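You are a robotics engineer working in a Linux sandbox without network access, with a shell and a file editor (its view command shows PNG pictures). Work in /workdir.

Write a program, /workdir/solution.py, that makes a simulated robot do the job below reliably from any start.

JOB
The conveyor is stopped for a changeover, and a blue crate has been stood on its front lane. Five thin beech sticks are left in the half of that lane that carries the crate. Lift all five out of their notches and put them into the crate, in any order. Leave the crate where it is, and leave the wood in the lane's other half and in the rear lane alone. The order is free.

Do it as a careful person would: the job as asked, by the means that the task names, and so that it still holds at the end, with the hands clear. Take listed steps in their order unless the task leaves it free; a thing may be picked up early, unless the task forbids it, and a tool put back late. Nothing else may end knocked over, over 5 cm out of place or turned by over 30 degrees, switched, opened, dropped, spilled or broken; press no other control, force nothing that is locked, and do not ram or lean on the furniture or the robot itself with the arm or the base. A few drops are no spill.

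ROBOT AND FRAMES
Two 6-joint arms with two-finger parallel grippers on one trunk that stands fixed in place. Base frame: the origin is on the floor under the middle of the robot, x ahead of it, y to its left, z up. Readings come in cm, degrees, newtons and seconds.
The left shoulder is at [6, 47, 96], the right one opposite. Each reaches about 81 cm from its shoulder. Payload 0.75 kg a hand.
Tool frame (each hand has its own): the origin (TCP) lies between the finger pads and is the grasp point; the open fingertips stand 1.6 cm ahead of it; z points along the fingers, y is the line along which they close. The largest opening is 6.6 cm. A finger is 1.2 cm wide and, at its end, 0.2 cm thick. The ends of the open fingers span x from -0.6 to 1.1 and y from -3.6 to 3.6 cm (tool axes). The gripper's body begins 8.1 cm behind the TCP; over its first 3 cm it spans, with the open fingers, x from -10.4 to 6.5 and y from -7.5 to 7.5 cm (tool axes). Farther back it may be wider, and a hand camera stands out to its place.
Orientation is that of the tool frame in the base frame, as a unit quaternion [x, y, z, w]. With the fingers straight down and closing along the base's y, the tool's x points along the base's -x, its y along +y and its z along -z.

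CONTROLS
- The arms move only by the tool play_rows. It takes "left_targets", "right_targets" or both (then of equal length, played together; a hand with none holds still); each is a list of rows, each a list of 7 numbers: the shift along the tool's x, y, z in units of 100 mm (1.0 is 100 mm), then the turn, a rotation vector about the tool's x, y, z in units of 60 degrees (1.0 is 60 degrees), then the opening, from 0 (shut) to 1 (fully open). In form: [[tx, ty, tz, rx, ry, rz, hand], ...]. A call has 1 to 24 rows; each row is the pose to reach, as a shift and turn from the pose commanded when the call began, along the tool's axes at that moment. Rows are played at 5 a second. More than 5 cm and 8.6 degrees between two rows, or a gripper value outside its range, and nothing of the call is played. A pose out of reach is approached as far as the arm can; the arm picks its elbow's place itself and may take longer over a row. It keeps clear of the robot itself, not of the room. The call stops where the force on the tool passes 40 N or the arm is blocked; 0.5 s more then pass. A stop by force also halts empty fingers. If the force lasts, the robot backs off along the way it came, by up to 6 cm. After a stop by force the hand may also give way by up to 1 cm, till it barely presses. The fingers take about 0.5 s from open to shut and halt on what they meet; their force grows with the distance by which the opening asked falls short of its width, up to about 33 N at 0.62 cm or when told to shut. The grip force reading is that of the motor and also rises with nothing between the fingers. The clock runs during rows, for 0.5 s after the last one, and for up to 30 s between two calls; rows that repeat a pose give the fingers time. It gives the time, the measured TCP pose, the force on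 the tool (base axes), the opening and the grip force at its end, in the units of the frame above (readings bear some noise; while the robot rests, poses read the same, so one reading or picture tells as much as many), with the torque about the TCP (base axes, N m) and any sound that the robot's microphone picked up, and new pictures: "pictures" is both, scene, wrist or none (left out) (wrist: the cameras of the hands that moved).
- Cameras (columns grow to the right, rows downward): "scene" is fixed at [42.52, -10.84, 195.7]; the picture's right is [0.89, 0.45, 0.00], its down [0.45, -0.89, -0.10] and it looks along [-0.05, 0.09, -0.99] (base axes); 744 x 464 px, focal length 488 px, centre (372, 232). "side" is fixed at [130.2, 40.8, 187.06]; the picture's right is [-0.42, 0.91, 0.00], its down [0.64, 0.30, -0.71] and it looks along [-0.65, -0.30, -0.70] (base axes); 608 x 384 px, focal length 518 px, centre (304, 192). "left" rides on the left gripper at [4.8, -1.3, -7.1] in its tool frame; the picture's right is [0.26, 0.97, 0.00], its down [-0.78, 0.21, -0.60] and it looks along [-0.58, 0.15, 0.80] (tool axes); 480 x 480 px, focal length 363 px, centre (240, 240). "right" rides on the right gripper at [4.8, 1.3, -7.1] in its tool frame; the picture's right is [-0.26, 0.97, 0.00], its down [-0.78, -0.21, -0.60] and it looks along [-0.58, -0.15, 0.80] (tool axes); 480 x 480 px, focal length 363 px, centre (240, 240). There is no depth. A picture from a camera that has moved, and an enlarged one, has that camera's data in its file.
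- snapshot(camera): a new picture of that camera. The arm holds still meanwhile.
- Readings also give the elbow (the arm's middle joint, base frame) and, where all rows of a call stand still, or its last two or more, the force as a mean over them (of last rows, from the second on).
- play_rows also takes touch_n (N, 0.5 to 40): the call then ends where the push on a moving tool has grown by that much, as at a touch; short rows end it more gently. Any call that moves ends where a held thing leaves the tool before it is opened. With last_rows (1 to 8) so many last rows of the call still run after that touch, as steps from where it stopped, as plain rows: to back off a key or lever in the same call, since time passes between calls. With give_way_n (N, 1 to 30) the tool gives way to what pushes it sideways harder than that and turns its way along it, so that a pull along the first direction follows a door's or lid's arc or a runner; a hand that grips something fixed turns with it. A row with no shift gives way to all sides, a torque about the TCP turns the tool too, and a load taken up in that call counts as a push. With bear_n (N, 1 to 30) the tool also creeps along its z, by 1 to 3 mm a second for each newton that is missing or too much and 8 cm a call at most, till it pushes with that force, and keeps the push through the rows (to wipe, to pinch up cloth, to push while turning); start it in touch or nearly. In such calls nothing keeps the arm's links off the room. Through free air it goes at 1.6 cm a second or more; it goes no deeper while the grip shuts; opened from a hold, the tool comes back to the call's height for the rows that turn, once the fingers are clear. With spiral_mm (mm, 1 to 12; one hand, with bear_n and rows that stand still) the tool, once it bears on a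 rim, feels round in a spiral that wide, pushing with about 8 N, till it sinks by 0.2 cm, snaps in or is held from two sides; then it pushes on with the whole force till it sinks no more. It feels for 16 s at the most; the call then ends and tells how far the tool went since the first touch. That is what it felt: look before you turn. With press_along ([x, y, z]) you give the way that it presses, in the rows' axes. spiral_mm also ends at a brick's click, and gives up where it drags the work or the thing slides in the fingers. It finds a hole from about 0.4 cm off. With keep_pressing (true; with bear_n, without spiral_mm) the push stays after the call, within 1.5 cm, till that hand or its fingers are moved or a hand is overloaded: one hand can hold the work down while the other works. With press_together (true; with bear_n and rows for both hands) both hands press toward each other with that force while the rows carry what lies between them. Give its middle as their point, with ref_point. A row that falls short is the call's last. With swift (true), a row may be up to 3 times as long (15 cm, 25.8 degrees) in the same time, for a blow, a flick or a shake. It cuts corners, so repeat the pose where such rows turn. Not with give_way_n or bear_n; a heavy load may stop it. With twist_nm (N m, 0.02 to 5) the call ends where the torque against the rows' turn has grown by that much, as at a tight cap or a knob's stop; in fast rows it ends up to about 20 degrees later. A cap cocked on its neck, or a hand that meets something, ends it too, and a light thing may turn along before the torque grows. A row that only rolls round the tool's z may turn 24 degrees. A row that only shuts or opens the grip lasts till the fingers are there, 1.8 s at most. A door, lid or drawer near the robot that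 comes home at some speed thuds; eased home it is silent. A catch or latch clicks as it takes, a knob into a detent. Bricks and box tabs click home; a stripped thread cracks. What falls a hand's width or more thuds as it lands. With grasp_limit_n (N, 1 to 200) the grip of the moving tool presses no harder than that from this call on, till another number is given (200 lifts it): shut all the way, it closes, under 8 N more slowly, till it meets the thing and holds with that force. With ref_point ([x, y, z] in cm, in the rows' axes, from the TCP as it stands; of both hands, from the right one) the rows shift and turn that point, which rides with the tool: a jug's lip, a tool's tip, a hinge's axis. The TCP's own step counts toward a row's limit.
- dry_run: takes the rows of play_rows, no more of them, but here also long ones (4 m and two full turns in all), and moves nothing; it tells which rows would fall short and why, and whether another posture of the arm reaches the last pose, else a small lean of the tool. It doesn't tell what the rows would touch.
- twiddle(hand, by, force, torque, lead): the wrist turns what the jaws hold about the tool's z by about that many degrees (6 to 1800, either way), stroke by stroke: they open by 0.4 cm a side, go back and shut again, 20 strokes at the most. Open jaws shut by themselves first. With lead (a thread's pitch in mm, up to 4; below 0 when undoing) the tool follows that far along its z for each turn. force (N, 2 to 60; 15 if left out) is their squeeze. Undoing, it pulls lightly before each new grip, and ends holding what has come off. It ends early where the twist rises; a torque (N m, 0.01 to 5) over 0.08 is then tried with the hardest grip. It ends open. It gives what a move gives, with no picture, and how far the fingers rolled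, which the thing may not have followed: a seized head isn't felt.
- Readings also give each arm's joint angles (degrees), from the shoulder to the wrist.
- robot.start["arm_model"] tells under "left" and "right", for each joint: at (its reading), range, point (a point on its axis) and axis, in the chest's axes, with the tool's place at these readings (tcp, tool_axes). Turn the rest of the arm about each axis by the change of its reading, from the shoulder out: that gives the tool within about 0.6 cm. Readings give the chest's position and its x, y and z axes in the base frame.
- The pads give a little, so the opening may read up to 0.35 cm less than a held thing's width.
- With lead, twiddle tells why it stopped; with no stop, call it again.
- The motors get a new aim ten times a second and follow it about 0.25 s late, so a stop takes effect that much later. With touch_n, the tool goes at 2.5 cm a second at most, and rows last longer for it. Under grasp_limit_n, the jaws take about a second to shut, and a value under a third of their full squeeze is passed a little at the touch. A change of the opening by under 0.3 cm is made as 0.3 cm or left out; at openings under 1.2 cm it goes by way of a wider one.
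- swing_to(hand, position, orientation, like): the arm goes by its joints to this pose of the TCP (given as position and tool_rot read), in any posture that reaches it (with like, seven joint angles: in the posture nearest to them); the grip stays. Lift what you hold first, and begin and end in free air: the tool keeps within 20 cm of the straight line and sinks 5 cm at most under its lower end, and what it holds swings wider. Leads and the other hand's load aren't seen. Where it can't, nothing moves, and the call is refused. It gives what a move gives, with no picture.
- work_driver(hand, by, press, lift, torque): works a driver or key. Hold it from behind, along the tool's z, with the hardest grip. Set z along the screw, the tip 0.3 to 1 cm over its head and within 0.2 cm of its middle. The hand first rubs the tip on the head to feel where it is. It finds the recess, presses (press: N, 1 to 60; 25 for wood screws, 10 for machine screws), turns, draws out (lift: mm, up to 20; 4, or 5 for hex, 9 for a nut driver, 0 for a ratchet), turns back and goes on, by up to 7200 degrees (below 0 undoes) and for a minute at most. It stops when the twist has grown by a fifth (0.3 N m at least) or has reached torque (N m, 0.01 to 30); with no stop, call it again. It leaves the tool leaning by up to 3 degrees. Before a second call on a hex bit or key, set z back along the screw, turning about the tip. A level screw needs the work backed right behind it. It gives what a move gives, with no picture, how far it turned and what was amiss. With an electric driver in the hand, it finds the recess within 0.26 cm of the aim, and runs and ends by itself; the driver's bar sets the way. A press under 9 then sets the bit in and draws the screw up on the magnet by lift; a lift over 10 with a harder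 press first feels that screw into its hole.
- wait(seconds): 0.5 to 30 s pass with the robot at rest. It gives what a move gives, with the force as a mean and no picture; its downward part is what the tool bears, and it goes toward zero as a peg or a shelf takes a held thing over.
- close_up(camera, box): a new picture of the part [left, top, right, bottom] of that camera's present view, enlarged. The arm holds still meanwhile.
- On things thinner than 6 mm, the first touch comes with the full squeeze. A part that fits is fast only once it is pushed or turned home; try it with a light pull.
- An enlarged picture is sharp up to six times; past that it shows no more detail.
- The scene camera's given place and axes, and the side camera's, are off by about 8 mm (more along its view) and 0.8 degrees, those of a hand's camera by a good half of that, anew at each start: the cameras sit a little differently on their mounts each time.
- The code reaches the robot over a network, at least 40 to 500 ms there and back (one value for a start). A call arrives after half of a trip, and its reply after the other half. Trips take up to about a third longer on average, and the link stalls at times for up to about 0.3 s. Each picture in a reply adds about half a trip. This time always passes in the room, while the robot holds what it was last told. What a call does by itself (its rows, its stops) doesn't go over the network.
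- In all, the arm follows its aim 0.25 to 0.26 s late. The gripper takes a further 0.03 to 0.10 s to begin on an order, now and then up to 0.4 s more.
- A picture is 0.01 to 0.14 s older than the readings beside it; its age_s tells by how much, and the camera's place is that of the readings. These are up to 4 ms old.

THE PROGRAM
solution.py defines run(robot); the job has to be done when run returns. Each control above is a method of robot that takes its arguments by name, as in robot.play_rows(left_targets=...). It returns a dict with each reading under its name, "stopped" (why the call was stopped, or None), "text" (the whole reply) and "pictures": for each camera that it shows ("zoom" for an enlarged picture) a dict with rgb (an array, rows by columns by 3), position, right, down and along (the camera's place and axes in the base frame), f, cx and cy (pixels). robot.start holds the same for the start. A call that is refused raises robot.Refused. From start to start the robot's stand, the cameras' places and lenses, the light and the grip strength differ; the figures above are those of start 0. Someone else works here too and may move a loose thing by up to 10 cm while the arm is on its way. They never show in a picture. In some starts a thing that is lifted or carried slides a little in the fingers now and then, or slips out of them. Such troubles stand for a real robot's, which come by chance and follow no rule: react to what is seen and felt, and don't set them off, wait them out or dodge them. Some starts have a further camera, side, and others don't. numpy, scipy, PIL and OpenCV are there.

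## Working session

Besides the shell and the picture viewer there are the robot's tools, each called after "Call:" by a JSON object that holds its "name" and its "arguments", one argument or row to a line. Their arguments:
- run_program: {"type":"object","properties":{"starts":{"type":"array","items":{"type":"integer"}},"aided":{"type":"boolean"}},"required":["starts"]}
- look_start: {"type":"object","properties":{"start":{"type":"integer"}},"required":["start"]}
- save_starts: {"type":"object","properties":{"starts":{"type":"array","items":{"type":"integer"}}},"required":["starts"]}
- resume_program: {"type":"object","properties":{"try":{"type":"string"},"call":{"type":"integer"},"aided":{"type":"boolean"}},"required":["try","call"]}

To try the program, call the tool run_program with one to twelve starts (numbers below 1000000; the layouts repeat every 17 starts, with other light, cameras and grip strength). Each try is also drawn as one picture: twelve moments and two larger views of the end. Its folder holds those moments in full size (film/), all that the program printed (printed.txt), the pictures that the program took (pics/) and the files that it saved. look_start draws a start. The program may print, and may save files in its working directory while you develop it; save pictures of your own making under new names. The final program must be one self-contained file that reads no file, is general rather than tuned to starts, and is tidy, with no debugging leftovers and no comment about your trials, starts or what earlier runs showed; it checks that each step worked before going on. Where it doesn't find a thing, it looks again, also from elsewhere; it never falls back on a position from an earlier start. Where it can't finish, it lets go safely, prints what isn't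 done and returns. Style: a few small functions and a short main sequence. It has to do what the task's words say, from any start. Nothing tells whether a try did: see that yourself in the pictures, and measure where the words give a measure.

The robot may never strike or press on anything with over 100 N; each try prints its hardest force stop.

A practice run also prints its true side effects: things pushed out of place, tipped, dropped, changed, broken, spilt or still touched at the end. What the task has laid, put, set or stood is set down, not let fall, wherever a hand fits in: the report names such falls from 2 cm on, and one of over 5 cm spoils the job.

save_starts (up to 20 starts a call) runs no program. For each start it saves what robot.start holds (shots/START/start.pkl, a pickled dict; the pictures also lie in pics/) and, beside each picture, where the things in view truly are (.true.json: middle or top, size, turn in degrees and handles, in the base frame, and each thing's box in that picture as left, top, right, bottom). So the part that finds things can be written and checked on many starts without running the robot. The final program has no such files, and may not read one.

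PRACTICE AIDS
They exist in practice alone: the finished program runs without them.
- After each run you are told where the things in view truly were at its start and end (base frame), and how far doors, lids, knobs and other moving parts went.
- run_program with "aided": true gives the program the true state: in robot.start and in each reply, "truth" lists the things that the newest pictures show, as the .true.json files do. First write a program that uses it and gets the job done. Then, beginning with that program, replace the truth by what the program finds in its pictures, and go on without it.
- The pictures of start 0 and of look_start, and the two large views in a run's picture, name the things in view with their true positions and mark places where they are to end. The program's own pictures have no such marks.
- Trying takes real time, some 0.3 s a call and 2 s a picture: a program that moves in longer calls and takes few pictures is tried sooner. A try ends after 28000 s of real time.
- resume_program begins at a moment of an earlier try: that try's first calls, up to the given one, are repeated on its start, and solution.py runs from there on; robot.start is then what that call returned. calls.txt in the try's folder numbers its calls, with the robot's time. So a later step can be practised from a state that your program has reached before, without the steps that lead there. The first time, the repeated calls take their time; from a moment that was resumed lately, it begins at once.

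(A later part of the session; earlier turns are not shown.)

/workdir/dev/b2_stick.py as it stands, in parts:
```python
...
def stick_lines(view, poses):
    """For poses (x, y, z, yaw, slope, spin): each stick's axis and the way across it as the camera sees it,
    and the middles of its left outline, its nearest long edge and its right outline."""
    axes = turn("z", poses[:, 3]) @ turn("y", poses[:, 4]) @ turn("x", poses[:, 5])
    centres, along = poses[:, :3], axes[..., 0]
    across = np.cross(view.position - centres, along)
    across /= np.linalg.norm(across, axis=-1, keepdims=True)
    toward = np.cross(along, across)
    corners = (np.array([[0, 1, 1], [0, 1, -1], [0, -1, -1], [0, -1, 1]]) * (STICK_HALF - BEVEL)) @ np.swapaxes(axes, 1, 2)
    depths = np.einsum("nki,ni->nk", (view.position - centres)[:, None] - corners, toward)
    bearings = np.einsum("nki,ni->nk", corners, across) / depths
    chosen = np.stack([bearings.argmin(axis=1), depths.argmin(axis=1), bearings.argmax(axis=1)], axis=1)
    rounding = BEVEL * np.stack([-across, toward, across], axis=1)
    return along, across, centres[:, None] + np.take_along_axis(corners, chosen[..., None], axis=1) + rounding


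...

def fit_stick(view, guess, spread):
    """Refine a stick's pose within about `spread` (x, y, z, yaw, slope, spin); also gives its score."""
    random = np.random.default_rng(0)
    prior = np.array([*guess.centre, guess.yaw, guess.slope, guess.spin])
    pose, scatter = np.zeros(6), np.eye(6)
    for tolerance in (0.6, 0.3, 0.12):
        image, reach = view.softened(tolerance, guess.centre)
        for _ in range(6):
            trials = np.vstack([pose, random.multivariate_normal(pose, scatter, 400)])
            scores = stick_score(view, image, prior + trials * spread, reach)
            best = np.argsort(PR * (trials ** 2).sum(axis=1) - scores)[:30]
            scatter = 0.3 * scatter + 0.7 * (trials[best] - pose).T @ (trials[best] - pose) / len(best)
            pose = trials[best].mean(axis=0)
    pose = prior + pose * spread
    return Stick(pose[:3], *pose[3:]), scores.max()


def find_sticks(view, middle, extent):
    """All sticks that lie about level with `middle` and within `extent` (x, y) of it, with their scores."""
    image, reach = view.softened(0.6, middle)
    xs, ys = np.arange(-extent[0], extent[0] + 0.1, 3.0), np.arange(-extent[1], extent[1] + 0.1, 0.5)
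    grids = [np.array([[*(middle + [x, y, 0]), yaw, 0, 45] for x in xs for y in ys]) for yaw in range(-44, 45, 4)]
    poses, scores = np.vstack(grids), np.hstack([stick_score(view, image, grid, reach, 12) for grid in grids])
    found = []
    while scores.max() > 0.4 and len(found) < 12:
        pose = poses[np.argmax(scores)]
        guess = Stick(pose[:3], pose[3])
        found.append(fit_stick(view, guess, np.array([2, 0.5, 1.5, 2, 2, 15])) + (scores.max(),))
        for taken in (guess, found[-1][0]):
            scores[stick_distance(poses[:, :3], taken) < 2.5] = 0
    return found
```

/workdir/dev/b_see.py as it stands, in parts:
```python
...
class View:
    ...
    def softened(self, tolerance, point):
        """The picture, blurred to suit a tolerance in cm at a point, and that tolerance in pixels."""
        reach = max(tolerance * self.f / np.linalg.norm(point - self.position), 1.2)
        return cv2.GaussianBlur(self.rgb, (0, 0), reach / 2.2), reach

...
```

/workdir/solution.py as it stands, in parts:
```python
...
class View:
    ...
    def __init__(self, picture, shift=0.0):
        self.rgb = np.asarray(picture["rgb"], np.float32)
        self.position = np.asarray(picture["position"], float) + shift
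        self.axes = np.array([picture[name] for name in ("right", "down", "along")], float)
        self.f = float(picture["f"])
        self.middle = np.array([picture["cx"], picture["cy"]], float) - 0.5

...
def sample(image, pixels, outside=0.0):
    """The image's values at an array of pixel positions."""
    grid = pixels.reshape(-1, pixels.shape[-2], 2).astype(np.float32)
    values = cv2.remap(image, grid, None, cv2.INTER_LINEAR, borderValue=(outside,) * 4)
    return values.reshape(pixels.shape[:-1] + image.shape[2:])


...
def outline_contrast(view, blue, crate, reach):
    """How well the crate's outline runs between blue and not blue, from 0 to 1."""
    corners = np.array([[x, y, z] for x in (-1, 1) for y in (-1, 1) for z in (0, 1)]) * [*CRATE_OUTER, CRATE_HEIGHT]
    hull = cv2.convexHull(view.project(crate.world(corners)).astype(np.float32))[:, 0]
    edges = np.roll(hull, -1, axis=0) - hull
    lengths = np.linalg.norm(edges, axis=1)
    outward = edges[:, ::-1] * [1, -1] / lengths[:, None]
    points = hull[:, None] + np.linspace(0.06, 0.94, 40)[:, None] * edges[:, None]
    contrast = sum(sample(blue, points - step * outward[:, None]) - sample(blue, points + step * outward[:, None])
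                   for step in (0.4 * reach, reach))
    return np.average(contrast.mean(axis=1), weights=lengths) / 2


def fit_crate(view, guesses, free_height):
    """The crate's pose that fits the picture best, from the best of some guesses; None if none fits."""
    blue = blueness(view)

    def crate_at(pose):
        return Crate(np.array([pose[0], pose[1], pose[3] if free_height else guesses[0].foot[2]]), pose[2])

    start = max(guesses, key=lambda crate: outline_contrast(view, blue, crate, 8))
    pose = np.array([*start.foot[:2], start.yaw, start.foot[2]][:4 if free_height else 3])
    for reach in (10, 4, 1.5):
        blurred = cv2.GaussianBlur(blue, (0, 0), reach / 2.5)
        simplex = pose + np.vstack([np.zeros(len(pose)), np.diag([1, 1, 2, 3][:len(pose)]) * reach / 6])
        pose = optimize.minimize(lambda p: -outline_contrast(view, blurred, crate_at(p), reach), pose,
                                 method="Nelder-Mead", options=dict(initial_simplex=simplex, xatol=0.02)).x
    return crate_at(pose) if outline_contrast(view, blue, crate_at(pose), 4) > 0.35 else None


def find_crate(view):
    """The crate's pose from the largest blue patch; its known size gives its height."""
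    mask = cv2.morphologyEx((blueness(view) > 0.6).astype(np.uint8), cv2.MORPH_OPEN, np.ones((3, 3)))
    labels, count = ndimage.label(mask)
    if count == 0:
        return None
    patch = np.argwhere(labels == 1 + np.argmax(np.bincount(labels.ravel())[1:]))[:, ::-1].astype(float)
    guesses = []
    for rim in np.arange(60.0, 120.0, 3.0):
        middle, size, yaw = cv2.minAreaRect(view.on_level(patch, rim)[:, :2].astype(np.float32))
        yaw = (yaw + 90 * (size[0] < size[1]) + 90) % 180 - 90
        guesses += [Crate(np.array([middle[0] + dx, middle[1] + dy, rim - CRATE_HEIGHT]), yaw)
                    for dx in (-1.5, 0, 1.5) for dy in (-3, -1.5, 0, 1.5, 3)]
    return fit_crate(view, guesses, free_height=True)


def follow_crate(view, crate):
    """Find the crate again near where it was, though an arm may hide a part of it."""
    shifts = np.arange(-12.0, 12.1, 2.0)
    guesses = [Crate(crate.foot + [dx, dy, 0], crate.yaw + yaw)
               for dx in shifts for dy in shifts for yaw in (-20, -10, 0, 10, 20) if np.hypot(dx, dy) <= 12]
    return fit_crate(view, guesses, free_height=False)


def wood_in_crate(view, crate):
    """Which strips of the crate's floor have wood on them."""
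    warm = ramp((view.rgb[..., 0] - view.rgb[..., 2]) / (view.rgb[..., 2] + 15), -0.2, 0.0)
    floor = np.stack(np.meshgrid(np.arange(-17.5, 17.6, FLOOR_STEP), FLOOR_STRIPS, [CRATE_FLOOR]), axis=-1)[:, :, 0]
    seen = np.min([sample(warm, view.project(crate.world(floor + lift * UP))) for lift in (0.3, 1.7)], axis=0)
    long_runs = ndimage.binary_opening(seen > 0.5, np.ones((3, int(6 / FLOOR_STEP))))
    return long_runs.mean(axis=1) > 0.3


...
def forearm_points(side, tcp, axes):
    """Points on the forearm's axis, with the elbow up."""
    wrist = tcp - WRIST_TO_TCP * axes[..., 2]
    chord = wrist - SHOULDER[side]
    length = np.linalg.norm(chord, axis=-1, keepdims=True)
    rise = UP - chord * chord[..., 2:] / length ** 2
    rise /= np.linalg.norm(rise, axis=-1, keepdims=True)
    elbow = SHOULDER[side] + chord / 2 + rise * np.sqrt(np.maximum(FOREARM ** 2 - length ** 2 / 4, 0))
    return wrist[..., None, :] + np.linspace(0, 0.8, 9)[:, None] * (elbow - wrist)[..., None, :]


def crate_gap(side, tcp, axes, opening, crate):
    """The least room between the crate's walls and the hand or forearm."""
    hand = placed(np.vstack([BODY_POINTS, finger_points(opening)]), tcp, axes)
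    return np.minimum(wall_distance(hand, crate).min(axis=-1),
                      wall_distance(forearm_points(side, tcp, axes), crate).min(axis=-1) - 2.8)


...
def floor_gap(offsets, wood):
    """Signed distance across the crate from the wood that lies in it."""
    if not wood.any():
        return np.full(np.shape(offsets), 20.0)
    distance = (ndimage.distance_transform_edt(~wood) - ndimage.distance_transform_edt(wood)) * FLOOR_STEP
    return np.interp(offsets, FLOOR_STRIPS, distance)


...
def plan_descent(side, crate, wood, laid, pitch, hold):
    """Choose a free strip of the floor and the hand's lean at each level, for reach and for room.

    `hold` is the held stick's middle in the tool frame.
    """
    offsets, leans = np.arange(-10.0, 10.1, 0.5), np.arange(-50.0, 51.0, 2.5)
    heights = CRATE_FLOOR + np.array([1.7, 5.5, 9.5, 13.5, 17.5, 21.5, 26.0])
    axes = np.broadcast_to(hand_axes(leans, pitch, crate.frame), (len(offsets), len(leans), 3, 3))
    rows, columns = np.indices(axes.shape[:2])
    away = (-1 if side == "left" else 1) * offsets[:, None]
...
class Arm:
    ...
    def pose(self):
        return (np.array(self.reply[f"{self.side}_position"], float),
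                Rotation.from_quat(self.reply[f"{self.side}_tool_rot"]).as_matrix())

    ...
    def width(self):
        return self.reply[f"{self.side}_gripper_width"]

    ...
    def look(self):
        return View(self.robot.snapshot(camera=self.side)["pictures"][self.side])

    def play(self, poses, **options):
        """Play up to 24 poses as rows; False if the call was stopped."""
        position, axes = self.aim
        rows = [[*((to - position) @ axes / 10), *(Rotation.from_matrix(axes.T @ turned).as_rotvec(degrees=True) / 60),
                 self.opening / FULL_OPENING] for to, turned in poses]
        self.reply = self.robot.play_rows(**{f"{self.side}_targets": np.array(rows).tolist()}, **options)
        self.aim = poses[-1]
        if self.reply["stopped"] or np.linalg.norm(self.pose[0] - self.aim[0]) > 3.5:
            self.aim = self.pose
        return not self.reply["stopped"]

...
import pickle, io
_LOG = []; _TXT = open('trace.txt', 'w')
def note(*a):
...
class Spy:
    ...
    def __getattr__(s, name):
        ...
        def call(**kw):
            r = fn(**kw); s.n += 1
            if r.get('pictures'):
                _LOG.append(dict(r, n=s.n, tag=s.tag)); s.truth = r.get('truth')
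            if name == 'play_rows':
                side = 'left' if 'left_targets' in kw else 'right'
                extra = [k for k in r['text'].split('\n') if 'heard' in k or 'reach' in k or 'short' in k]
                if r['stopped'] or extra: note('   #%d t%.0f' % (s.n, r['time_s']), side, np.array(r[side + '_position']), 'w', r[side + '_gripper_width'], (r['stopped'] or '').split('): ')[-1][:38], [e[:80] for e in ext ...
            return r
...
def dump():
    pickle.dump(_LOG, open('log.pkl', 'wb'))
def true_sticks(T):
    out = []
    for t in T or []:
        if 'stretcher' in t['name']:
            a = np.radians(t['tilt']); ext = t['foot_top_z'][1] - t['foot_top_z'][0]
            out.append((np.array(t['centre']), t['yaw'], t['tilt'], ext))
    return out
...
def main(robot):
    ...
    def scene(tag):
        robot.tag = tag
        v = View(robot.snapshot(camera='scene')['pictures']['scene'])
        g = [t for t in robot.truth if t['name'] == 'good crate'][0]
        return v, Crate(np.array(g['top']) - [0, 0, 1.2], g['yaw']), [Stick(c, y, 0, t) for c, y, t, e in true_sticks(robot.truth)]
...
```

```bash
cd /workdir; mkdir -p src; cat > src/1_head.py <<'E'
"""Lift five beech sticks off the conveyor's front lane and lay them in the blue crate.

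A fixed camera finds the crate and the sticks, a hand camera guides each grasp, and the crate's
floor is found by touch. Lengths are in cm and angles in degrees, in the robot's base frame.
"""
from dataclasses import dataclass

import cv2
import numpy as np
from scipy import ndimage, optimize
from scipy.spatial.transform import Rotation

STICKS = 5
STICK_HALF = np.array([14.0, 1.6, 0.95])    # along, across the wide face, across the narrow face
BEVEL = 0.12                                # radius of a stick's long edges
NOTCH = 1.3                                 # a stick's middle in its notch, below the top of the lane
HALF_LANE = 50.0                            # wood farther than this from the crate is left alone

CRATE_OUTER = np.array([20.0, 15.0])        # half sizes
CRATE_INNER = np.array([18.1, 13.1])
CRATE_HEIGHT = 17.0
CRATE_FLOOR = 1.2                           # inner floor above the crate's foot
STRIP = 0.25                                # the floor is mapped in lengthwise strips of this width
STRIPS = np.arange(-13.0, 13.1, STRIP)

SHOULDER = {"left": np.array([6.0, 47.0, 96.0]), "right": np.array([6.0, -47.0, 96.0])}
OUTWARD = {"left": 1, "right": -1}
FOREARM, WRIST_TO_TCP, FULL_OPENING = 30.0, 20.0, 6.6
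HOLD = np.array([0.0, 0.0, -0.7])           # a held stick's middle, in the tool frame
UP = np.array([0.0, 0.0, 1.0])


class Trouble(Exception):
    """The job cannot go on."""


# ---------------------------------------------------------------- geometry

def turn(axis, degrees):
    """Rotation matrices about a base axis, for one angle or an array of them."""
    vector = np.multiply.outer(degrees, np.eye(3)["xyz".index(axis)])
    return Rotation.from_rotvec(vector, degrees=True).as_matrix()


def hand_axes(lean=0.0, pitch=0.0, frame=np.eye(3)):
    """Tool axes with the fingers down: the wrist leans toward +y, the fingers pitch toward +x."""
    return frame @ turn("x", -np.asarray(lean, float)) @ turn("y", -pitch) @ np.diag([-1.0, 1.0, -1.0])


def box_distance(points, half):
    """Signed distance to a box that is centred on the origin."""
    beyond = np.abs(points) - half
    return np.linalg.norm(np.maximum(beyond, 0), axis=-1) + np.minimum(beyond.max(axis=-1), 0)


def ramp(values, low, high):
    return np.clip((values - low) / (high - low), 0, 1)


@dataclass
class Stick:
    centre: np.ndarray
    yaw: float
    slope: float = 0.0      # the far end lies lower by this angle
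    spin: float = 45.0      # the wide face's angle from the level, about the long axis

    @property
    def frame(self):
        return turn("z", self.yaw) @ turn("y", self.slope)

    def distance(self, points):
        return box_distance((points - self.centre) @ self.frame @ turn("x", self.spin), STICK_HALF)


@dataclass
class Crate:
    foot: np.ndarray        # middle of the underside
    yaw: float

    @property
    def frame(self):
        return turn("z", self.yaw)

    @property
    def rim(self):
        return self.foot[2] + CRATE_HEIGHT

    def local(self, points):
        return (points - self.foot) @ self.frame

    def world(self, points):
        return np.asarray(points) @ self.frame.T + self.foot

    def covers(self, point):
        return box_distance(self.local(point)[:2], CRATE_OUTER) < 0

    def wall_distance(self, points):
        local = self.local(points)
        ring = np.maximum(box_distance(local[..., :2], CRATE_OUTER), -box_distance(local[..., :2], CRATE_INNER))
        above = local[..., 2] - CRATE_HEIGHT
        return np.where(above > 0, np.hypot(np.maximum(ring, 0), above), ring)


E
cat > src/2_see.py <<'E'
# ---------------------------------------------------------------- seeing

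class View:
    """A new picture with its camera, whose place is corrected by `shift`."""

    def __init__(self, robot, camera, shift=0.0):
        picture = robot.snapshot(camera=camera)["pictures"][camera]
        self.rgb = np.asarray(picture["rgb"], np.float32)
        self.position = np.asarray(picture["position"], float) + shift
        self.axes = np.array([picture[name] for name in ("right", "down", "along")], float)
        self.f = float(picture["f"])
        self.middle = np.array([picture["cx"], picture["cy"]], float) - 0.5

    def project(self, points):
        local = (points - self.position) @ self.axes.T
        return self.middle + self.f * local[..., :2] / np.maximum(local[..., 2:], 0.5)

    def on_level(self, pixels, height):
        rays = np.insert((pixels - self.middle) / self.f, 2, 1.0, axis=-1) @ self.axes
        return self.position + rays * (height - self.position[2]) / rays[..., 2:]

    def shows(self, pixels):
        return np.all(np.abs(pixels - self.middle) < self.middle - 5, axis=-1)

    def softened(self, tolerance, point):
        """The picture, blurred to suit a tolerance in cm at a point, and that tolerance in pixels."""
        reach = max(tolerance * self.f / np.linalg.norm(point - self.position), 1.2)
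        return cv2.GaussianBlur(self.rgb, (0, 0), reach / 2.2), reach


def sample(image, pixels):
    """The image's values at an array of pixel positions."""
    grid = pixels.reshape(-1, pixels.shape[-2], 2).astype(np.float32)
    return cv2.remap(image, grid, None, cv2.INTER_LINEAR).reshape(pixels.shape[:-1] + image.shape[2:])


def blueness(view):
    red, green, blue = np.moveaxis(cv2.GaussianBlur(view.rgb, (0, 0), 0.6), -1, 0)
    return ramp((blue - red) / (blue + 15), 0.15, 0.35) * ramp((blue - green) / (blue + 15), 0.05, 0.17)


def woodness(colours):
    red, green, blue = np.moveaxis(colours, -1, 0)
    return ramp((red - blue) / (red + 15), 0.0, 0.12) * ramp((red - green) / (red + 15), -0.25, -0.15)


def crate_score(view, blue, crate, reach):
    """How well the crate's outline runs between blue and not blue, from 0 to 1."""
    corners = np.array([[x, y, z] for x in (-1, 1) for y in (-1, 1) for z in (0, 1)]) * [*CRATE_OUTER, CRATE_HEIGHT]
    hull = cv2.convexHull(view.project(crate.world(corners)).astype(np.float32))[:, 0]
    edges = np.roll(hull, -1, axis=0) - hull
    lengths = np.linalg.norm(edges, axis=1)
    outward = edges[:, ::-1] * [1, -1] / lengths[:, None]
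    points = hull[:, None] + np.linspace(0.06, 0.94, 40)[:, None] * edges[:, None]
    contrast = sum(sample(blue, points - step * outward[:, None]) - sample(blue, points + step * outward[:, None])
                   for step in (0.4 * reach, reach))
    return np.average(contrast.mean(axis=1), weights=lengths) / 2


def fit_crate(view, guesses, free_height):
    """The crate's pose that fits the picture best, from the best of some guesses; None if none fits."""
    blue = blueness(view)

    def crate_at(pose):
        return Crate(np.array([pose[0], pose[1], pose[3] if free_height else guesses[0].foot[2]]), pose[2])

    start = max(guesses, key=lambda crate: crate_score(view, blue, crate, 8))
    pose = np.array([*start.foot[:2], start.yaw, start.foot[2]][:4 if free_height else 3])
    for reach in (10, 4, 1.5):
        blurred = cv2.GaussianBlur(blue, (0, 0), reach / 2.5)
        simplex = pose + np.vstack([np.zeros(len(pose)), np.diag([1, 1, 2, 3][:len(pose)]) * reach / 6])
        pose = optimize.minimize(lambda trial: -crate_score(view, blurred, crate_at(trial), reach), pose,
                                 method="Nelder-Mead", options=dict(initial_simplex=simplex, xatol=0.02)).x
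    return crate_at(pose) if crate_score(view, blue, crate_at(pose), 4) > 0.35 else None


def find_crate(view):
    """The crate's pose from the largest blue patch; its known size gives its height."""
    mask = cv2.morphologyEx((blueness(view) > 0.6).astype(np.uint8), cv2.MORPH_OPEN, np.ones((3, 3)))
    labels, count = ndimage.label(mask)
    if count == 0:
        return None
    patch = np.argwhere(labels == 1 + np.argmax(np.bincount(labels.ravel())[1:]))[:, ::-1].astype(float)
    guesses = []
    for rim in np.arange(60.0, 120.0, 3.0):
        middle, size, yaw = cv2.minAreaRect(view.on_level(patch, rim)[:, :2].astype(np.float32))
        yaw = (yaw + 90 * (size[0] < size[1]) + 90) % 180 - 90
        guesses += [Crate(np.array([middle[0] + dx, middle[1] + dy, rim - CRATE_HEIGHT]), yaw)
                    for dx in (-1.5, 0, 1.5) for dy in (-3, -1.5, 0, 1.5, 3)]
    return fit_crate(view, guesses, free_height=True)


def follow_crate(view, crate):
    """Find the crate again near where it was, though an arm may hide a part of it."""
    shifts = np.arange(-12.0, 12.1, 2.0)
    guesses = [Crate(crate.foot + [dx, dy, 0], crate.yaw + yaw)
               for dx in shifts for dy in shifts for yaw in (-20, -10, 0, 10, 20) if np.hypot(dx, dy) <= 12]
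    return fit_crate(view, guesses, free_height=False)


def wood_in_crate(view, crate):
    """Which strips of the crate's floor have wood on them."""
    warm = ramp((view.rgb[..., 0] - view.rgb[..., 2]) / (view.rgb[..., 2] + 15), -0.2, 0.0)
    floor = np.stack(np.meshgrid(np.arange(-17.5, 17.6, STRIP), STRIPS, [CRATE_FLOOR]), axis=-1)[:, :, 0]
    seen = np.min([sample(warm, view.project(crate.world(floor + lift * UP))) for lift in (0.3, 1.7)], axis=0)
    long_runs = ndimage.binary_opening(seen > 0.5, np.ones((3, int(6 / STRIP))))
    return long_runs.mean(axis=1) > 0.3


def stick_lines(view, poses):
    """How the camera sees sticks at poses (x, y, z, yaw, slope, spin).

    Gives the way along each, the way across it, and the middles of its left, nearest and right long edges.
    """
    axes = turn("z", poses[:, 3]) @ turn("y", poses[:, 4]) @ turn("x", poses[:, 5])
    centres, along = poses[:, :3], axes[..., 0]
    across = np.cross(view.position - centres, along)
    across /= np.linalg.norm(across, axis=-1, keepdims=True)
    toward = np.cross(along, across)
    corners = np.array([[0, 1, 1], [0, 1, -1], [0, -1, -1], [0, -1, 1]]) * (STICK_HALF - BEVEL) @ axes.swapaxes(1, 2)
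    depths = np.einsum("nki,ni->nk", (view.position - centres)[:, None] - corners, toward)
    bearings = np.einsum("nki,ni->nk", corners, across) / depths
    chosen = np.stack([bearings.argmin(axis=1), depths.argmin(axis=1), bearings.argmax(axis=1)], axis=1)
    rounding = BEVEL * np.stack([-across, toward, across], axis=1)
    return along, across, centres[:, None] + np.take_along_axis(corners, chosen[..., None], axis=1) + rounding


def stick_score(view, image, reach, poses, in_view, stations=24):
    """How well the image shows a stick at each pose, if at least the part `in_view` of it should show."""
    along, across, lines = stick_lines(view, poses)

    def contrast(points, outward, shade, alone=0.0):
        """The colour step out of wood at rows of points; `shade` weighs brightness, `alone` shuns wood beyond."""
        pixels = view.project(points)
        way = view.project(points + 0.1 * outward) - pixels
        way *= reach / np.linalg.norm(way, axis=-1, keepdims=True)
        inner, outer, shown = sample(image, pixels - way), sample(image, pixels + way), view.shows(pixels)
        red, green, blue = np.moveaxis(inner - outer, -1, 0)
        step = np.sqrt((red - blue) ** 2 + 2 * (red - green) ** 2 + (shade * green) ** 2) / (inner[..., 0] + 30)
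        edge = woodness(inner) * (1 - alone * woodness(outer)) * step / (step + 0.12)
        return np.mean(edge * shown, axis=-1) / np.maximum(shown.mean(axis=-1), in_view)

    points = lines[:, :, None] + np.linspace(-0.96, 0.96, stations)[:, None] * STICK_HALF[0] * along[:, None, None]
    left, ridge, right = (contrast(points[:, line], side * across[:, None], shade)
                          for line, side, shade in ((0, -1, 0.5), (1, 1, 2.0), (2, 1, 0.5)))
    top = np.array([[0.7, 0.3, 0], [0.3, 0.7, 0], [0, 0.7, 0.3], [0, 0.3, 0.7]]) @ lines
    ends = sum(contrast(top + STICK_HALF[0] * way, way, 0.2, 0.7) for way in (along[:, None], -along[:, None]))
    ridge_apart = ramp(np.abs(np.einsum("nki,ni->nk", np.diff(lines, axis=1), across)).min(axis=1), 0.2, 0.5)
    return np.sqrt(left * right) * (1 + 0.25 * ends + 0.3 * ridge * ridge_apart)


def fit_stick(view, guess, spread, in_view=1.0):
    """Refine a stick's pose within about `spread` (x, y, z, yaw, slope, spin); also gives its score."""
    random = np.random.default_rng(0)
    prior = np.array([*guess.centre, guess.yaw, guess.slope, guess.spin])
    offset, scatter = np.zeros(6), np.eye(6)
    for tolerance in (0.6, 0.3, 0.12):
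        image, reach = view.softened(tolerance, guess.centre)
        for _ in range(6):
            trials = random.multivariate_normal(offset, scatter, 400)
            scores = stick_score(view, image, reach, prior + trials * spread, in_view)
            best = trials[np.argsort(0.006 * (trials ** 2).sum(axis=1) - scores)[:30]]
            scatter = 0.3 * scatter + 0.7 * (best - offset).T @ (best - offset) / len(best)
            offset = best.mean(axis=0)
    pose = prior + offset * spread
    return Stick(pose[:3], *pose[3:]), scores.max()


def find_sticks(view, middle, extent):
    """The sticks that lie about level with `middle` and within `extent` (x, y) of it."""
    image, reach = view.softened(0.6, middle)
    xs, ys = np.arange(-extent[0], extent[0] + 0.1, 3.0), np.arange(-extent[1], extent[1] + 0.1, 0.5)
    grids = [np.array([[*(middle + [x, y, 0]), yaw, 0, 45] for x in xs for y in ys]) for yaw in range(-44, 45, 4)]
    poses, scores = np.vstack(grids), np.hstack([stick_score(view, image, reach, grid, 1, 12) for grid in grids])
    sticks = []
    for _ in range(6):
        if scores.max() < 0.42:
            break
        pose = poses[np.argmax(scores)]
        guess = Stick(pose[:3], pose[3])
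        stick, score = fit_stick(view, guess, [2, 0.5, 1.5, 2, 2.5, 15])
        scores[np.minimum(guess.distance(poses[:, :3]), stick.distance(poses[:, :3])) < 2.0] = 0
        if score > 0.5:
            sticks.append(stick)
    return sticks


E
cat > src/3_plan.py <<'E'
# ---------------------------------------------------------------- planning

BODY = np.array([[x, side * y, z] for side in (-1, 1) for x, y, z in (
    (3.5, 7.5, -8.1), (-3.5, 7.5, -8.1), (3.5, 7.5, -11.1), (-3.5, 7.5, -11.1), (6.5, 3.0, -6.0),
    (6.5, 3.0, -11.1), (-10.4, 3.5, -8.1), (-10.4, 3.5, -13.0), (4.0, 4.0, -14.5), (-4.0, 4.0, -14.5))])


def hand_points(tcp, axes, opening):
    """Points on the gripper's body, then on the fingers' outer faces, for any array of poses."""
    fingers = [[0, side * (opening / 2 + 0.2 + 0.35 * (1.6 - z)), z]
               for side in (-1, 1) for z in (1.6, 0.6, -0.4, -1.4, -2.6, -4.0, -6.0)]
    return tcp[..., None, :] + np.vstack([BODY, fingers]) @ axes.swapaxes(-1, -2)


def forearm_points(side, tcp, axes):
    """Points on the forearm's axis, with the elbow up."""
    wrist = tcp - WRIST_TO_TCP * axes[..., 2]
    chord = wrist - SHOULDER[side]
    length = np.linalg.norm(chord, axis=-1, keepdims=True)
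    rise = UP - chord * chord[..., 2:] / length ** 2
    rise /= np.linalg.norm(rise, axis=-1, keepdims=True)
    elbow = SHOULDER[side] + chord / 2 + rise * np.sqrt(np.maximum(FOREARM ** 2 - length ** 2 / 4, 0))
    return wrist[..., None, :] + np.linspace(0, 0.8, 9)[:, None] * (elbow - wrist)[..., None, :]


def crate_gap(side, tcp, axes, opening, crate):
    """The least room between the crate's walls and the hand or forearm."""
    return np.minimum(crate.wall_distance(hand_points(tcp, axes, opening)).min(axis=-1),
                      crate.wall_distance(forearm_points(side, tcp, axes)).min(axis=-1) - 2.8)


def shortfall(gap, wanted):
    return np.maximum(wanted - gap, 0) ** 2


def reach_cost(side, tcp, axes):
    slack = 2 * FOREARM - np.linalg.norm(tcp - WRIST_TO_TCP * axes[..., 2] - SHOULDER[side], axis=-1)
    return 0.1 * shortfall(slack, 4.0) + 100 * shortfall(slack, 0.7)


def grasp_pose(stick, lean, pitch, back=0.0):
    """The pose that has the stick's middle between the pads, or one `back` cm short of it."""
    axes = hand_axes(lean, pitch, stick.frame)
    return stick.centre + (0.2 - back) * axes[..., 2], axes


def plan_grasp(side, stick, others, pitch, crate):
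    """The lean and the opening that meet the stick's faces best while the hand stays clear."""
    leans, openings = np.arange(-45.0, 46.0, 2.5), (FULL_OPENING, 5.6, 4.8)
    tcp, axes = grasp_pose(stick, leans, pitch)
    off_wide_faces = np.abs((leans + stick.spin) % 180 - 90)
    misfit = np.minimum((off_wide_faces / 25) ** 2, 0.3 + ((90 - off_wide_faces) / 15) ** 2)
    costs = []
    for opening in openings:
        gap = np.min([crate_gap(side, *grasp_pose(stick, leans, pitch, back), opening, crate)
                      for back in (0, 4, 9)], axis=0)
        hand = hand_points(tcp, axes, opening)
        costs.append(np.minimum(misfit, 3.5) + (leans / 27) ** 2 + reach_cost(side, tcp, axes)
                     + 1.5 * (FULL_OPENING - opening) + shortfall(gap, 3.5) + 10 * shortfall(gap, 1.5)
                     + shortfall(hand[:, :len(BODY), 2].min(axis=-1) - crate.foot[2], 1.0)
                     + sum(2 * shortfall(other.distance(hand).min(axis=-1), 0.3) for other in others))
    which_opening, which_lean = np.unravel_index(np.argmin(costs), np.shape(costs))
    return leans[which_lean], openings[which_opening]


def wood_gap(offsets, wood):
    """Signed distance across the crate from the wood that lies in it."""
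    if not wood.any():
        return np.full(np.shape(offsets), 20.0)
    distance = (ndimage.distance_transform_edt(~wood) - ndimage.distance_transform_edt(wood)) * STRIP
    return np.interp(offsets, STRIPS, distance)


def cheapest_way(levels):
    """One cell of each cost map, from the last map to the first, at the least cost of cells and sidesteps."""
    step_cost = 0.02 * np.hypot(*np.mgrid[-4:5, -4:5]) ** 2
    totals = levels[:1]
    for level in levels[1:]:
        totals.append(level + ndimage.grey_erosion(totals[-1], structure=-step_cost, mode="nearest"))
    shape = totals[-1].shape
    cells = [np.unravel_index(np.argmin(totals[-1]), shape)]
    for total in totals[-2::-1]:
        steps = np.abs(np.indices(shape) - np.reshape(cells[-1], (2, 1, 1)))
        onward = np.where(steps.max(axis=0) <= 4, total + 0.02 * (steps ** 2).sum(axis=0), np.inf)
        cells.append(np.unravel_index(np.argmin(onward), shape))
    return cells, totals[-1].min()


@dataclass
class Descent:
    path: list          # poses from over the crate to where the way goes straight down
    floor: tuple        # the pose in which the stick meets the floor
    rest: tuple         # where it is slid to from there, to leave room for the next
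    cost: float


def plan_descent(side, crate, wood, laid, pitch):
    """Choose a free strip of the floor and the hand's lean at each level, for reach and for room."""
    offsets, leans = np.arange(-10.0, 10.1, 0.5), np.arange(-50.0, 51.0, 2.5)
    heights = CRATE_FLOOR + np.array([2.4, 5.5, 9.5, 13.5, 17.5, 21.5, 26.0])
    axes = np.broadcast_to(hand_axes(leans, pitch, crate.frame), (len(offsets), len(leans), 3, 3))
    tcps = [crate.world([[-1.4, y, height] for y in offsets])[:, None] - axes @ HOLD for height in heights]
    gaps = [crate_gap(side, tcp, axes, 2.5, crate) for tcp in tcps]
    strain = [reach_cost(side, tcp, axes) + shortfall(gap, 3.3) + 10 * shortfall(gap, 2.0)
              for tcp, gap in zip(tcps, gaps)]

    hand = crate.local(hand_points(tcps[0], axes, 2.2)) - CRATE_FLOOR * UP
    strain[0] += (leans / 30) ** 2 + shortfall(-np.abs(leans) / 2.5, -9)
    strain[0] += 3 * shortfall(hand[..., :len(BODY), 2].min(axis=-1), 1.5)
    beside_wood = np.maximum(wood_gap(hand[..., 1], wood), hand[..., 2] - 2 * STICK_HALF[1]).min(axis=-1)
    crowding = 5 * shortfall(beside_wood, 0.9) + 5 * shortfall(wood_gap(offsets, wood), 2.5)[:, None]
    away = -OUTWARD[side] * offsets[:, None]
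    cells, cost = cheapest_way([sum(strain[:3]) + crowding - 0.1 * away] + strain[3:])

    landing = away[cells[-1][0], 0]
    wood_ahead = STRIP * np.count_nonzero(wood & (-OUTWARD[side] * STRIPS > landing))
    farthest = CRATE_INNER[1] - 3.6 - min(1.5 * wood_ahead, 3.3 * laid) if laid < STICKS - 1 else landing
    resting = np.where((away >= landing) & (away <= max(farthest, landing)), strain[0] - 0.8 * away, np.inf)
    rest = np.unravel_index(np.argmin(resting), resting.shape)
    return Descent([(tcp[cell], axes[cell]) for tcp, cell in zip(tcps[::-1], cells)],
                   (tcps[0][cells[-1]], axes[cells[-1]]), (tcps[0][rest], axes[rest]), cost + resting[rest])


E
cat > src/4_arm.py <<'E'
# ---------------------------------------------------------------- moving

class Arm:
    """One arm. It keeps track of the commanded pose, from which the rows are reckoned."""

    def __init__(self, robot, side):
        self.robot, self.side = robot, side
        self.reply = robot.start
        self.opening = FULL_OPENING
        self.aim = self.pose

    @property
    def pose(self):
        return (np.array(self.reply[f"{self.side}_position"], float),
                Rotation.from_quat(self.reply[f"{self.side}_tool_rot"]).as_matrix())

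    @property
    def height(self):
        return self.pose[0][2]

    @property
    def width(self):
        return self.reply[f"{self.side}_gripper_width"]

    @property
    def holding(self):
        return self.opening == 0 and self.width > 0.8

    def look(self):
        return View(self.robot, self.side)

    def play(self, poses):
        """Play up to 24 poses as rows; False if the call was stopped."""
        position, axes = self.aim
        rows = [[*((to - position) @ axes / 10), *Rotation.from_matrix(axes.T @ turned).as_rotvec(degrees=True) / 60,
                 self.opening / FULL_OPENING] for to, turned in poses]
        self.reply = self.robot.play_rows(**{f"{self.side}_targets": np.array(rows).tolist()})
        self.aim = self.pose if self.reply["stopped"] or "out of reach" in self.reply["text"] else poses[-1]
        return not self.reply["stopped"]

    def line(self, pose, step):
        """Go straight to a pose at `step` cm a row; False if stopped on the way."""
        position, axes = self.aim
        way, swing = pose[0] - position, Rotation.from_matrix(axes.T @ pose[1]).as_rotvec(degrees=True)
        count = int(np.ceil(max(np.linalg.norm(way) / step, np.linalg.norm(swing) / min(6, 4 * step), 1)))
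        rows = [(position + way * part, axes @ Rotation.from_rotvec(swing * part, degrees=True).as_matrix())
                for part in np.arange(1, count + 1) / count]
        return all(self.play(rows[first:first + 24]) for first in range(0, count, 24))

    def move(self, *poses, step=3.0):
        """Go through the poses; False if the way is blocked or a held stick is lost.

        The joints' friction can pass for a force, so one stop is not yet taken for a block.
        """
        loaded = self.holding
        for pose in poses:
            arrived = any(self.line(pose, step) or self.holding != loaded for _ in range(3))
            if not arrived or self.holding != loaded:
                return False
        return True

    def shift(self, offset, step):
        return self.move((self.aim[0] + offset, self.aim[1]), step=step)

    def corrected(self, pose):
        """The command that brings the tool to a pose, if it keeps trailing its command as it does now."""
        (aim, aim_axes), (position, axes) = self.aim, self.pose
        return pose[0] + aim - position, aim_axes @ axes.T @ pose[1]

    def land(self, height):
        """Step straight down till the tool stays behind its command, as it does when it bears on something.

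        Well above the expected `height` it takes a firmer push. False if nothing bears the stick near there.
        """
        least_lag = np.inf
        for _ in range(25):
            if self.height < height - 4 or not self.shift(-0.6 * UP, 0.3):
                break
            lag = self.height - self.aim[0][2]
            least_lag = min(least_lag, lag)
            if lag - least_lag > (1.0 if self.height < height + 1.5 else 2.0):
                return self.shift((lag - least_lag) * UP, 0.5) and self.height < height + 4.5
        return False

    def grip(self, opening):
        self.opening = opening
        self.play([self.aim] * 2)

    def let_go(self):
        """Open just enough to free the stick and draw the fingers back from it."""
        self.grip(min(max(self.width + 1.2, 3.9), FULL_OPENING))
        self.shift(-5 * self.aim[1][:, 2], 1.5)

    def rise_to(self, height):
        return self.aim[0][2] >= height or self.shift((height - self.aim[0][2]) * UP, 3.0)

    def park(self):
        """Stand back beside the shoulder, out of the fixed cameras' way."""
        self.move((SHOULDER[self.side] * [1, 0.8, 1] + [16, 0, 12], hand_axes()), step=4.0)


E
cat > src/5_job.py <<'E'
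# ---------------------------------------------------------------- the job

class Scene:
    """The crate, the wood in it and the sticks beside it, as a fixed camera shows them."""

    def __init__(self, robot):
        self.robot, self.shift, self.errors = robot, np.zeros(3), []
        for camera in [name for name in ("scene", "side") if name in robot.start["pictures"]] * 2:
            self.camera, self.view = camera, View(robot, camera)
            self.crate = find_crate(self.view)
            if self.crate:
                break
        else:
            raise Trouble("the crate is not to be seen")
        self.home = self.crate
        self.lane = self.crate.foot[0]
        self.wood = wood_in_crate(self.view, self.crate)

    def follow(self):
        """Find the crate in a new picture; True if it has not moved."""
        for _ in range(3):
            self.view = View(self.robot, self.camera, self.shift)
            before, crate = self.crate, follow_crate(self.view, self.crate)
            if crate:
                self.crate = crate
                return np.linalg.norm(crate.foot - before.foot) < 1.0 and abs(crate.yaw - before.yaw) < 3
        raise Trouble("the crate is no longer to be seen")

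    def wanted(self, sticks):
        """The sticks in the crate's half of the front lane, in the order to take them.

        One that lies askew may rest on others and comes first. The rest go from left to right,
        which frees the side toward which the hand leans.
        """
        sticks = [stick for stick in sticks if not self.crate.covers(stick.centre)
                  and np.all(np.abs(self.home.local(stick.centre)[:2]) < [CRATE_OUTER[0], HALF_LANE])]
        return sorted(sticks, key=lambda stick: (abs(stick.yaw - self.home.yaw) < 7, -stick.centre[1]))

    def places(self, side):
        """The middles of the sticks on one side of the crate, taken to lie at the height of the notches."""
        middle = self.home.world([0, OUTWARD[side] * 29, -NOTCH])
        return [self.view.on_level(self.view.project(stick.centre), middle[2])
                for stick in self.wanted(find_sticks(self.view, middle, (15, 21)))]

    def lookouts(self, side):
        """Places whose surroundings cover one side of the crate."""
        return [np.array([self.lane, self.home.foot[1] + OUTWARD[side] * y, self.home.foot[2] - NOTCH])
                for y in (23, 33, 43)]

    def calibrate(self, place, stick):
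        """Correct the camera by a stick that it showed at `place` and a hand camera then found from close by."""
        error = stick.centre - place
        if np.all(np.abs(error) < [5, 4.5, 5]) and abs(stick.spin - 45) < 15:
            self.errors.append(self.shift + error)
            change = np.median(self.errors, axis=0) - self.shift
            self.shift, self.lane = self.shift + change, stick.centre[0]
            self.crate, self.home = (Crate(crate.foot + change, crate.yaw) for crate in (self.crate, self.home))

    def crate_under(self, arm):
        """The crate as it stands to the held stick, which may have slid in the fingers."""
        tcp, axes = arm.pose
        held = Stick(tcp + axes @ HOLD, self.crate.yaw, 0, 90 * (arm.width < 2.5) + np.degrees(np.arcsin(axes[1, 2])))
        seen, score = fit_stick(self.view, held, [1.5, 1, 0.7, 3, 6, 8])
        trust = [ramp(score, 0.2, 0.4), ramp(score, 0.5, 0.8), 0]
        return Crate(self.crate.foot + (held.centre - seen.centre) * trust, self.crate.yaw)


def spot(arm, scene, places):
    """Look down on each place in turn; gives the sticks around the first one found, in the order to take them."""
    for place in places:
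        for _ in range(3):
            arm.move((np.array([place[0] - 12, place[1], scene.crate.rim + 6]), hand_axes(0, -8, scene.home.frame)))
            sticks = scene.wanted(find_sticks(arm.look(), place, (15, 14)))
            if not sticks:
                break
            if np.linalg.norm((sticks[0].centre - place)[:2]) < 5:
                return sticks
            place = np.array([*sticks[0].centre[:2], place[2]])
    return []


def approach(arm, stick, lean, pitch, rim):
    """Close in on the stick, fitting it anew from each stop; gives it as last seen, or None if it is gone."""
    tcp, axes = grasp_pose(stick, lean, pitch, 9)
    if not arm.move((np.array([*tcp[:2], rim + 2]), axes), (tcp, axes), step=2.0):
        return None
    for back in (4.5, 0):
        stick, score = fit_stick(arm.look(), stick, [0.7, 0.8, 0.8, 2, 2, 6], in_view=0.3)
        if score < 0.55 or not arm.move(arm.corrected(grasp_pose(stick, lean, pitch, back)), step=1.0):
            return None
    return stick


def pick(arm, scene, sticks, pitch):
    """Grip the first of the sticks; gives it as it lay, or None, with the fingers open and clear."""
    lean, opening = plan_grasp(arm.side, sticks[0], sticks[1:], pitch, scene.crate)
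    arm.grip(opening)
    stick = approach(arm, sticks[0], lean, pitch, scene.crate.rim)
    if stick:
        arm.grip(0)
        if arm.holding and arm.width < 4:
            return stick
        arm.grip(opening)
    arm.shift(-5 * arm.aim[1][:, 2], 1.5)
    return None


def line_up(arm, scene, laid, pitch):
    """Bring the held stick over the crate and plan its way down; None if it is lost or the crate keeps moving."""
    for _ in range(3):
        tcp, axes = plan_descent(arm.side, scene.crate, scene.wood, laid, pitch).path[0]
        if not (arm.move((tcp, axes)) and arm.move(arm.corrected((tcp - 2 * UP, axes)), step=1.0)):
            return None
        if scene.follow():
            return plan_descent(arm.side, scene.crate_under(arm), scene.wood, laid, pitch)
    return None


def set_down(arm, descent):
    """Lower the stick to the crate's floor and slide it aside; True once the floor bears it."""
    path = [arm.corrected(pose) for pose in descent.path]
    level = descent.floor[0][2]
    if not arm.move(*path[1:], step=1.5) or np.linalg.norm(arm.pose[0] - descent.path[-1][0]) > 2:
        return False
    if not (arm.shift(-2 * UP, 1.0) and arm.land(level)):
        return False
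    if np.linalg.norm(descent.rest[0] - descent.floor[0]) < 0.8:
        return True
    lift = (arm.height - level + 1.2) * UP
    arm.move(*[(tcp + lift, axes) for tcp, axes in (descent.floor, descent.rest)], step=0.7)
    return arm.holding and arm.land(level)


def lay(arm, scene, laid, pitch):
    """Carry the gripped stick into the crate and let go of it there; True if the hand parted with it there."""
    if not (arm.shift(5 * UP, 1.0) and arm.rise_to(scene.crate.rim + 10)):
        return False
    for _ in range(3):
        descent = line_up(arm, scene, laid, pitch)
        if descent:
            if set_down(arm, descent):
                arm.let_go()
            arm.move(*[pose for pose in descent.path[::-1] if pose[0][2] > arm.height])
        if not arm.holding:
            return scene.crate.covers(arm.pose[0])
    return False


def put_back(arm, pose, rim):
    """Set the held stick down where it was taken."""
    tcp, axes = pose
    arm.rise_to(rim + 10)
    arm.move((np.array([*tcp[:2], rim + 10]), axes), (tcp + 5 * UP, axes), step=2.0)
    arm.land(tcp[2] + 1)
    arm.let_go()


def fetch(arm, scene, laid):
    """Take one stick from this arm's side to the crate. True if it got there, None if that side has none."""
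    scene.follow()
    scene.wood = wood_in_crate(scene.view, scene.crate)
    places = scene.places(arm.side)
    if laid >= STICKS and not places:
        return None
    try:
        arm.grip(FULL_OPENING)
        sticks = spot(arm, scene, places + scene.lookouts(arm.side) * (laid < STICKS))
        if not sticks:
            return None
        scene.follow()
        pitch = min((12, 18, 24), key=lambda p: plan_descent(arm.side, scene.crate, scene.wood, laid, p).cost + p / 12)
        stick = pick(arm, scene, sticks, pitch)
        if not stick:
            return False
        origin = arm.pose
        if places:
            scene.calibrate(places[0], stick)
        return lay(arm, scene, laid, pitch)
    finally:
        if arm.holding:
            put_back(arm, origin, scene.crate.rim)
        arm.rise_to(scene.crate.rim + 8)
        arm.park()


def run(robot):
    arms = [Arm(robot, side) for side in SHOULDER]
    laid = 0
    try:
        for arm in arms:
            arm.park()
        scene = Scene(robot)
        for arm in arms * 2:
            for _ in range(STICKS + 2):
                arrived = fetch(arm, scene, laid)
                if arrived is None:
                    break
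                laid += arrived
    except (Trouble, robot.Refused) as trouble:
        print(f"Stopped: {trouble}.")
    print("All five sticks are in the crate." if laid >= STICKS else
          f"Not done: {STICKS - laid} of the five sticks did not get into the crate.")
E
cat > dev/dbg.py <<'E'


# ---- development only
import pickle, time as _time
_LOG = []; _TXT = open('trace.txt', 'w'); _S = {}
def _f(x):
    if isinstance(x, (Stick, Crate)): return str([np.round(v, 1).tolist() for v in vars(x).values()]).replace(', ', ',')
    if isinstance(x, (np.ndarray, float, np.floating)): return str(np.round(x, 2 if np.ndim(x) == 0 else 1).tolist()).replace(', ', ',')
    if isinstance(x, (list, tuple)): return '[' + ' '.join(_f(y) for y in x) + ']'
    if isinstance(x, Descent): return 'D' + _f([x.floor[0], x.rest[0][1], x.cost])
    return str(x)
def note(*a): _TXT.write(' '.join(_f(x) for x in a) + '\n'); _TXT.flush()
class Spy:
    def __init__(s, robot): s._r = robot; s.start = robot.start; s.Refused = robot.Refused; s.n = 0; s.truth = robot.start.get('truth')
    def __getattr__(s, name):
        fn = getattr(s._r, name)
        def call(**kw):
            r = fn(**kw); s.n += 1
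            if r.get('pictures'):
                _LOG.append(dict(r, n=s.n, tag='/'.join(_S['stack']))); s.truth = r.get('truth')
            if name == 'play_rows':
                side = 'left' if 'left_targets' in kw else 'right'
                extra = [k for k in r['text'].split('\n') if 'heard' in k or 'reach' in k or 'short' in k]
                if r['stopped'] or extra: note('   !#%d t%.0f' % (s.n, r['time_s']), _S['stack'][-2:], side, np.array(r[side + '_position']), 'w', r[side + '_gripper_width'], (r['stopped'] or '').split('): ')[-1][:38], [e[:80] for e in extra])
            return r
        return call
def _wrap(owner, name, show):
    fn = owner[name] if isinstance(owner, dict) else getattr(owner, name)
    def w(*a, **k):
        _S['stack'].append(name)
        try: r = fn(*a, **k)
        finally: _S['stack'].pop()
        m = show(r, *a) if show else None
        if m is not None: note(' ' * len(_S['stack']) + '#%d' % _S['robot'].n, name, *m)
        return r
    if isinstance(owner, dict): owner[name] = w
    else: setattr(owner, name, w)
def _true(c):
    T = [t for t in _S['robot'].truth or [] if 'stretcher' in t['name']]
    if not T: return ''
    t = min(T, key=lambda t: np.linalg.norm(np.array(t['centre']) - c))
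    return 'err' + _f(c - t['centre']) + ' y%.0f t%.0f e%.1f' % (t['yaw'], t['tilt'], t['foot_top_z'][1] - t['foot_top_z'][0])
def _truec(c):
    g = [t for t in _S['robot'].truth or [] if t['name'] == 'good crate']
    return 'err' + _f(c.foot + [0, 0, 1.2] - g[0]['top']) if g else ''
_g = globals()
_wrap(_g, 'fetch', lambda r, a, s, laid: (a.side, laid, '->', r))
_wrap(_g, 'spot', lambda r, a, s, p: (len(p), r))
_wrap(_g, 'plan_grasp', lambda r, side, s, o, pitch, c: (r, pitch))
_wrap(_g, 'fit_stick', lambda r, *a: (r, _true(r[0].centre)) if 'find_sticks' not in _S['stack'] else None)
_wrap(_g, 'find_sticks', None); _wrap(_g, 'approach', None); _wrap(_g, 'lay', None)
_wrap(_g, 'pick', lambda r, a, *_: (r is not None, 'w', a.width))
_wrap(_g, 'line_up', lambda r, a, *_: (r, 'w', a.width))
_wrap(_g, 'set_down', lambda r, a, d: (r, a.pose[0] - d.rest[0]))
_wrap(_g, 'put_back', lambda r, *a: ())
_wrap(Arm, 'land', lambda r, a, h: (r, a.height - h) if not r or abs(a.height - h) > 1.0 else None)
_wrap(Scene, 'follow', lambda r, s: ('MOVED', s.crate, _truec(s.crate)) if not r else None)
_wrap(Scene, 'places', lambda r, s, side: (r, 'crate', s.crate, _truec(s.crate)))
_wrap(Scene, 'calibrate', lambda r, s, *_: (s.shift, len(s.errors)))
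_wrap(Scene, 'crate_under', lambda r, s, a: (r.foot - s.crate.foot, _truec(r)))
_run = run
def run(robot):
    _S['robot'] = robot = Spy(robot); _S['stack'] = []
    try: _run(robot)
    finally: pickle.dump(_LOG, open('log.pkl', 'wb')); note('cpu', _time.process_time())
E
cat > build.sh <<'E'
#!/bin/sh
cd /workdir; cat src/[1-5]_*.py > solution.py
[ "$1" = dev ] && cat dev/dbg.py >> solution.py
python3 -c "import ast;ast.parse(open('solution.py').read())"; wc -l solution.py
E
chmod +x build.sh; ./build.sh dev
```

```text
781 solution.py
```

Call:
{"name": "run_program", "arguments": {
  "starts": [3,7],
  "aided": true
}}

```text
start 3: the program crashed; ended at 73 s after 54 calls; force stops 0; side effects: none; picture: runs/010_start3/film.png
truly, at the start (base frame, cm): thin beech stretcher middle [49.5, 25.1, 72.5], turned 0.0 degrees; good crate top [42.0, 1.5, 75.0], turned 0.0 degrees; thin beech stretcher middle [49.6, 31.8, 72.5], turned 0.0 degrees; thin beech stretcher middle [49.5, 38.5, 72.5], turned 0.0 degrees; stained beech stretcher middle [49.4, -28.9, 72.5], turned 0.0 degrees; thin beech stretcher middle [49.6, -35.6, 72.5], turned 0.0 degrees; blue crate middle [42.0, 1.5, 82.3], turned 0.0 degrees
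truly, at the end (base frame, cm): thin beech stretcher middle [49.5, 25.1, 72.5], turned 0.0 degrees; good crate top [41.9, 2.0, 75.0], turned 0.0 degrees; thin beech stretcher middle [49.6, 31.8, 72.5], turned 0.0 degrees; thin beech stretcher middle [40.4, -2.8, 76.6], turned -1.0 degrees; stained beech stretcher middle [49.4, -28.9, 72.5], turned 0.0 degrees; thin beech stretcher middle [49.6, -35.6, 72.5], turned 0.0 degrees; pressure knob middle [27.5, -55.7, 70.5], turned to 1440.0 degrees (shut 0.0, open 1440.0)
truly, parts that move: pressure knob turns from 0 (shut) to 1440 (open) degrees: 1440 at the start, 1440 to 1440 on the way, 1440 at the end; walking beam slides from 0 (shut) to 67 (open) mm: 0 at the start, 0 to 0 on the way, 0 at the end; beam lift slides from 0 (shut) to 61 (open) mm: -0 at the start, -0 to -0 on the way, -0 at the end
Traceback (most recent call last):
  File "solution.py", line 780, in run
    try: _run(robot)
         ~~~~^^^^^^^
  File "solution.py", line 709, in run
    arrived = fetch(arm, scene, laid)
  File "solution.py", line 747, in w
    try: r = fn(*a, **k)
             ~~^^^^^^^^^
  File "solution.py", line 681, in fetch
    sticks = spot(arm, scene, places + scene.lookouts(arm.side) * (laid < STICKS))
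                                       ~~~~~~~~~~~~~~~~~~~~~~~~~^~~~~~~~~~~~~~~~~
TypeError: can't multiply sequence by non-int of type 'numpy.bool'

start 7: the program crashed; ended at 69 s after 55 calls; force stops 0; side effects: none; picture: runs/010_start7/film.png
truly, at the start (base frame, cm): thin beech stretcher middle [54.5, 20.1, 72.5], turned 0.0 degrees; good crate top [47.0, -3.5, 75.0], turned 0.0 degrees; thin beech stretcher middle [54.6, 26.8, 72.5], turned 0.0 degrees; thin beech stretcher middle [54.5, 33.5, 72.5], turned 0.0 degrees; stained beech stretcher middle [54.4, -33.9, 72.5], turned 0.0 degrees; thin beech stretcher middle [54.5, -40.6, 72.5], turned 0.0 degrees; blue crate middle [47.0, -3.5, 82.3], turned 0.0 degrees
truly, at the end (base frame, cm): thin beech stretcher middle [54.5, 20.1, 72.5], turned 0.0 degrees; good crate top [46.9, -3.4, 75.0], turned 0.0 degrees; thin beech stretcher middle [54.6, 26.8, 72.5], turned 0.0 degrees; thin beech stretcher middle [44.7, -8.8, 76.6], turned -2.0 degrees; stained beech stretcher middle [54.4, -33.9, 72.5], turned 0.0 degrees; thin beech stretcher middle [54.5, -40.6, 72.5], turned 0.0 degrees
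truly, parts that move: walking beam slides from 0 (shut) to 67 (open) mm: 0 at the start, 0 to 0 on the way, 0 at the end; beam lift slides from 0 (shut) to 61 (open) mm: -0 at the start, -0 to -0 on the way, -0 at the end
Traceback (most recent call last):
  File "solution.py", line 780, in run
    try: _run(robot)
         ~~~~^^^^^^^
  File "solution.py", line 709, in run
    arrived = fetch(arm, scene, laid)
  File "solution.py", line 747, in w
    try: r = fn(*a, **k)
             ~~^^^^^^^^^
  File "solution.py", line 681, in fetch
    sticks = spot(arm, scene, places + scene.lookouts(arm.side) * (laid < STICKS))
                                       ~~~~~~~~~~~~~~~~~~~~~~~~~^~~~~~~~~~~~~~~~~
TypeError: can't multiply sequence by non-int of type 'numpy.bool'
```

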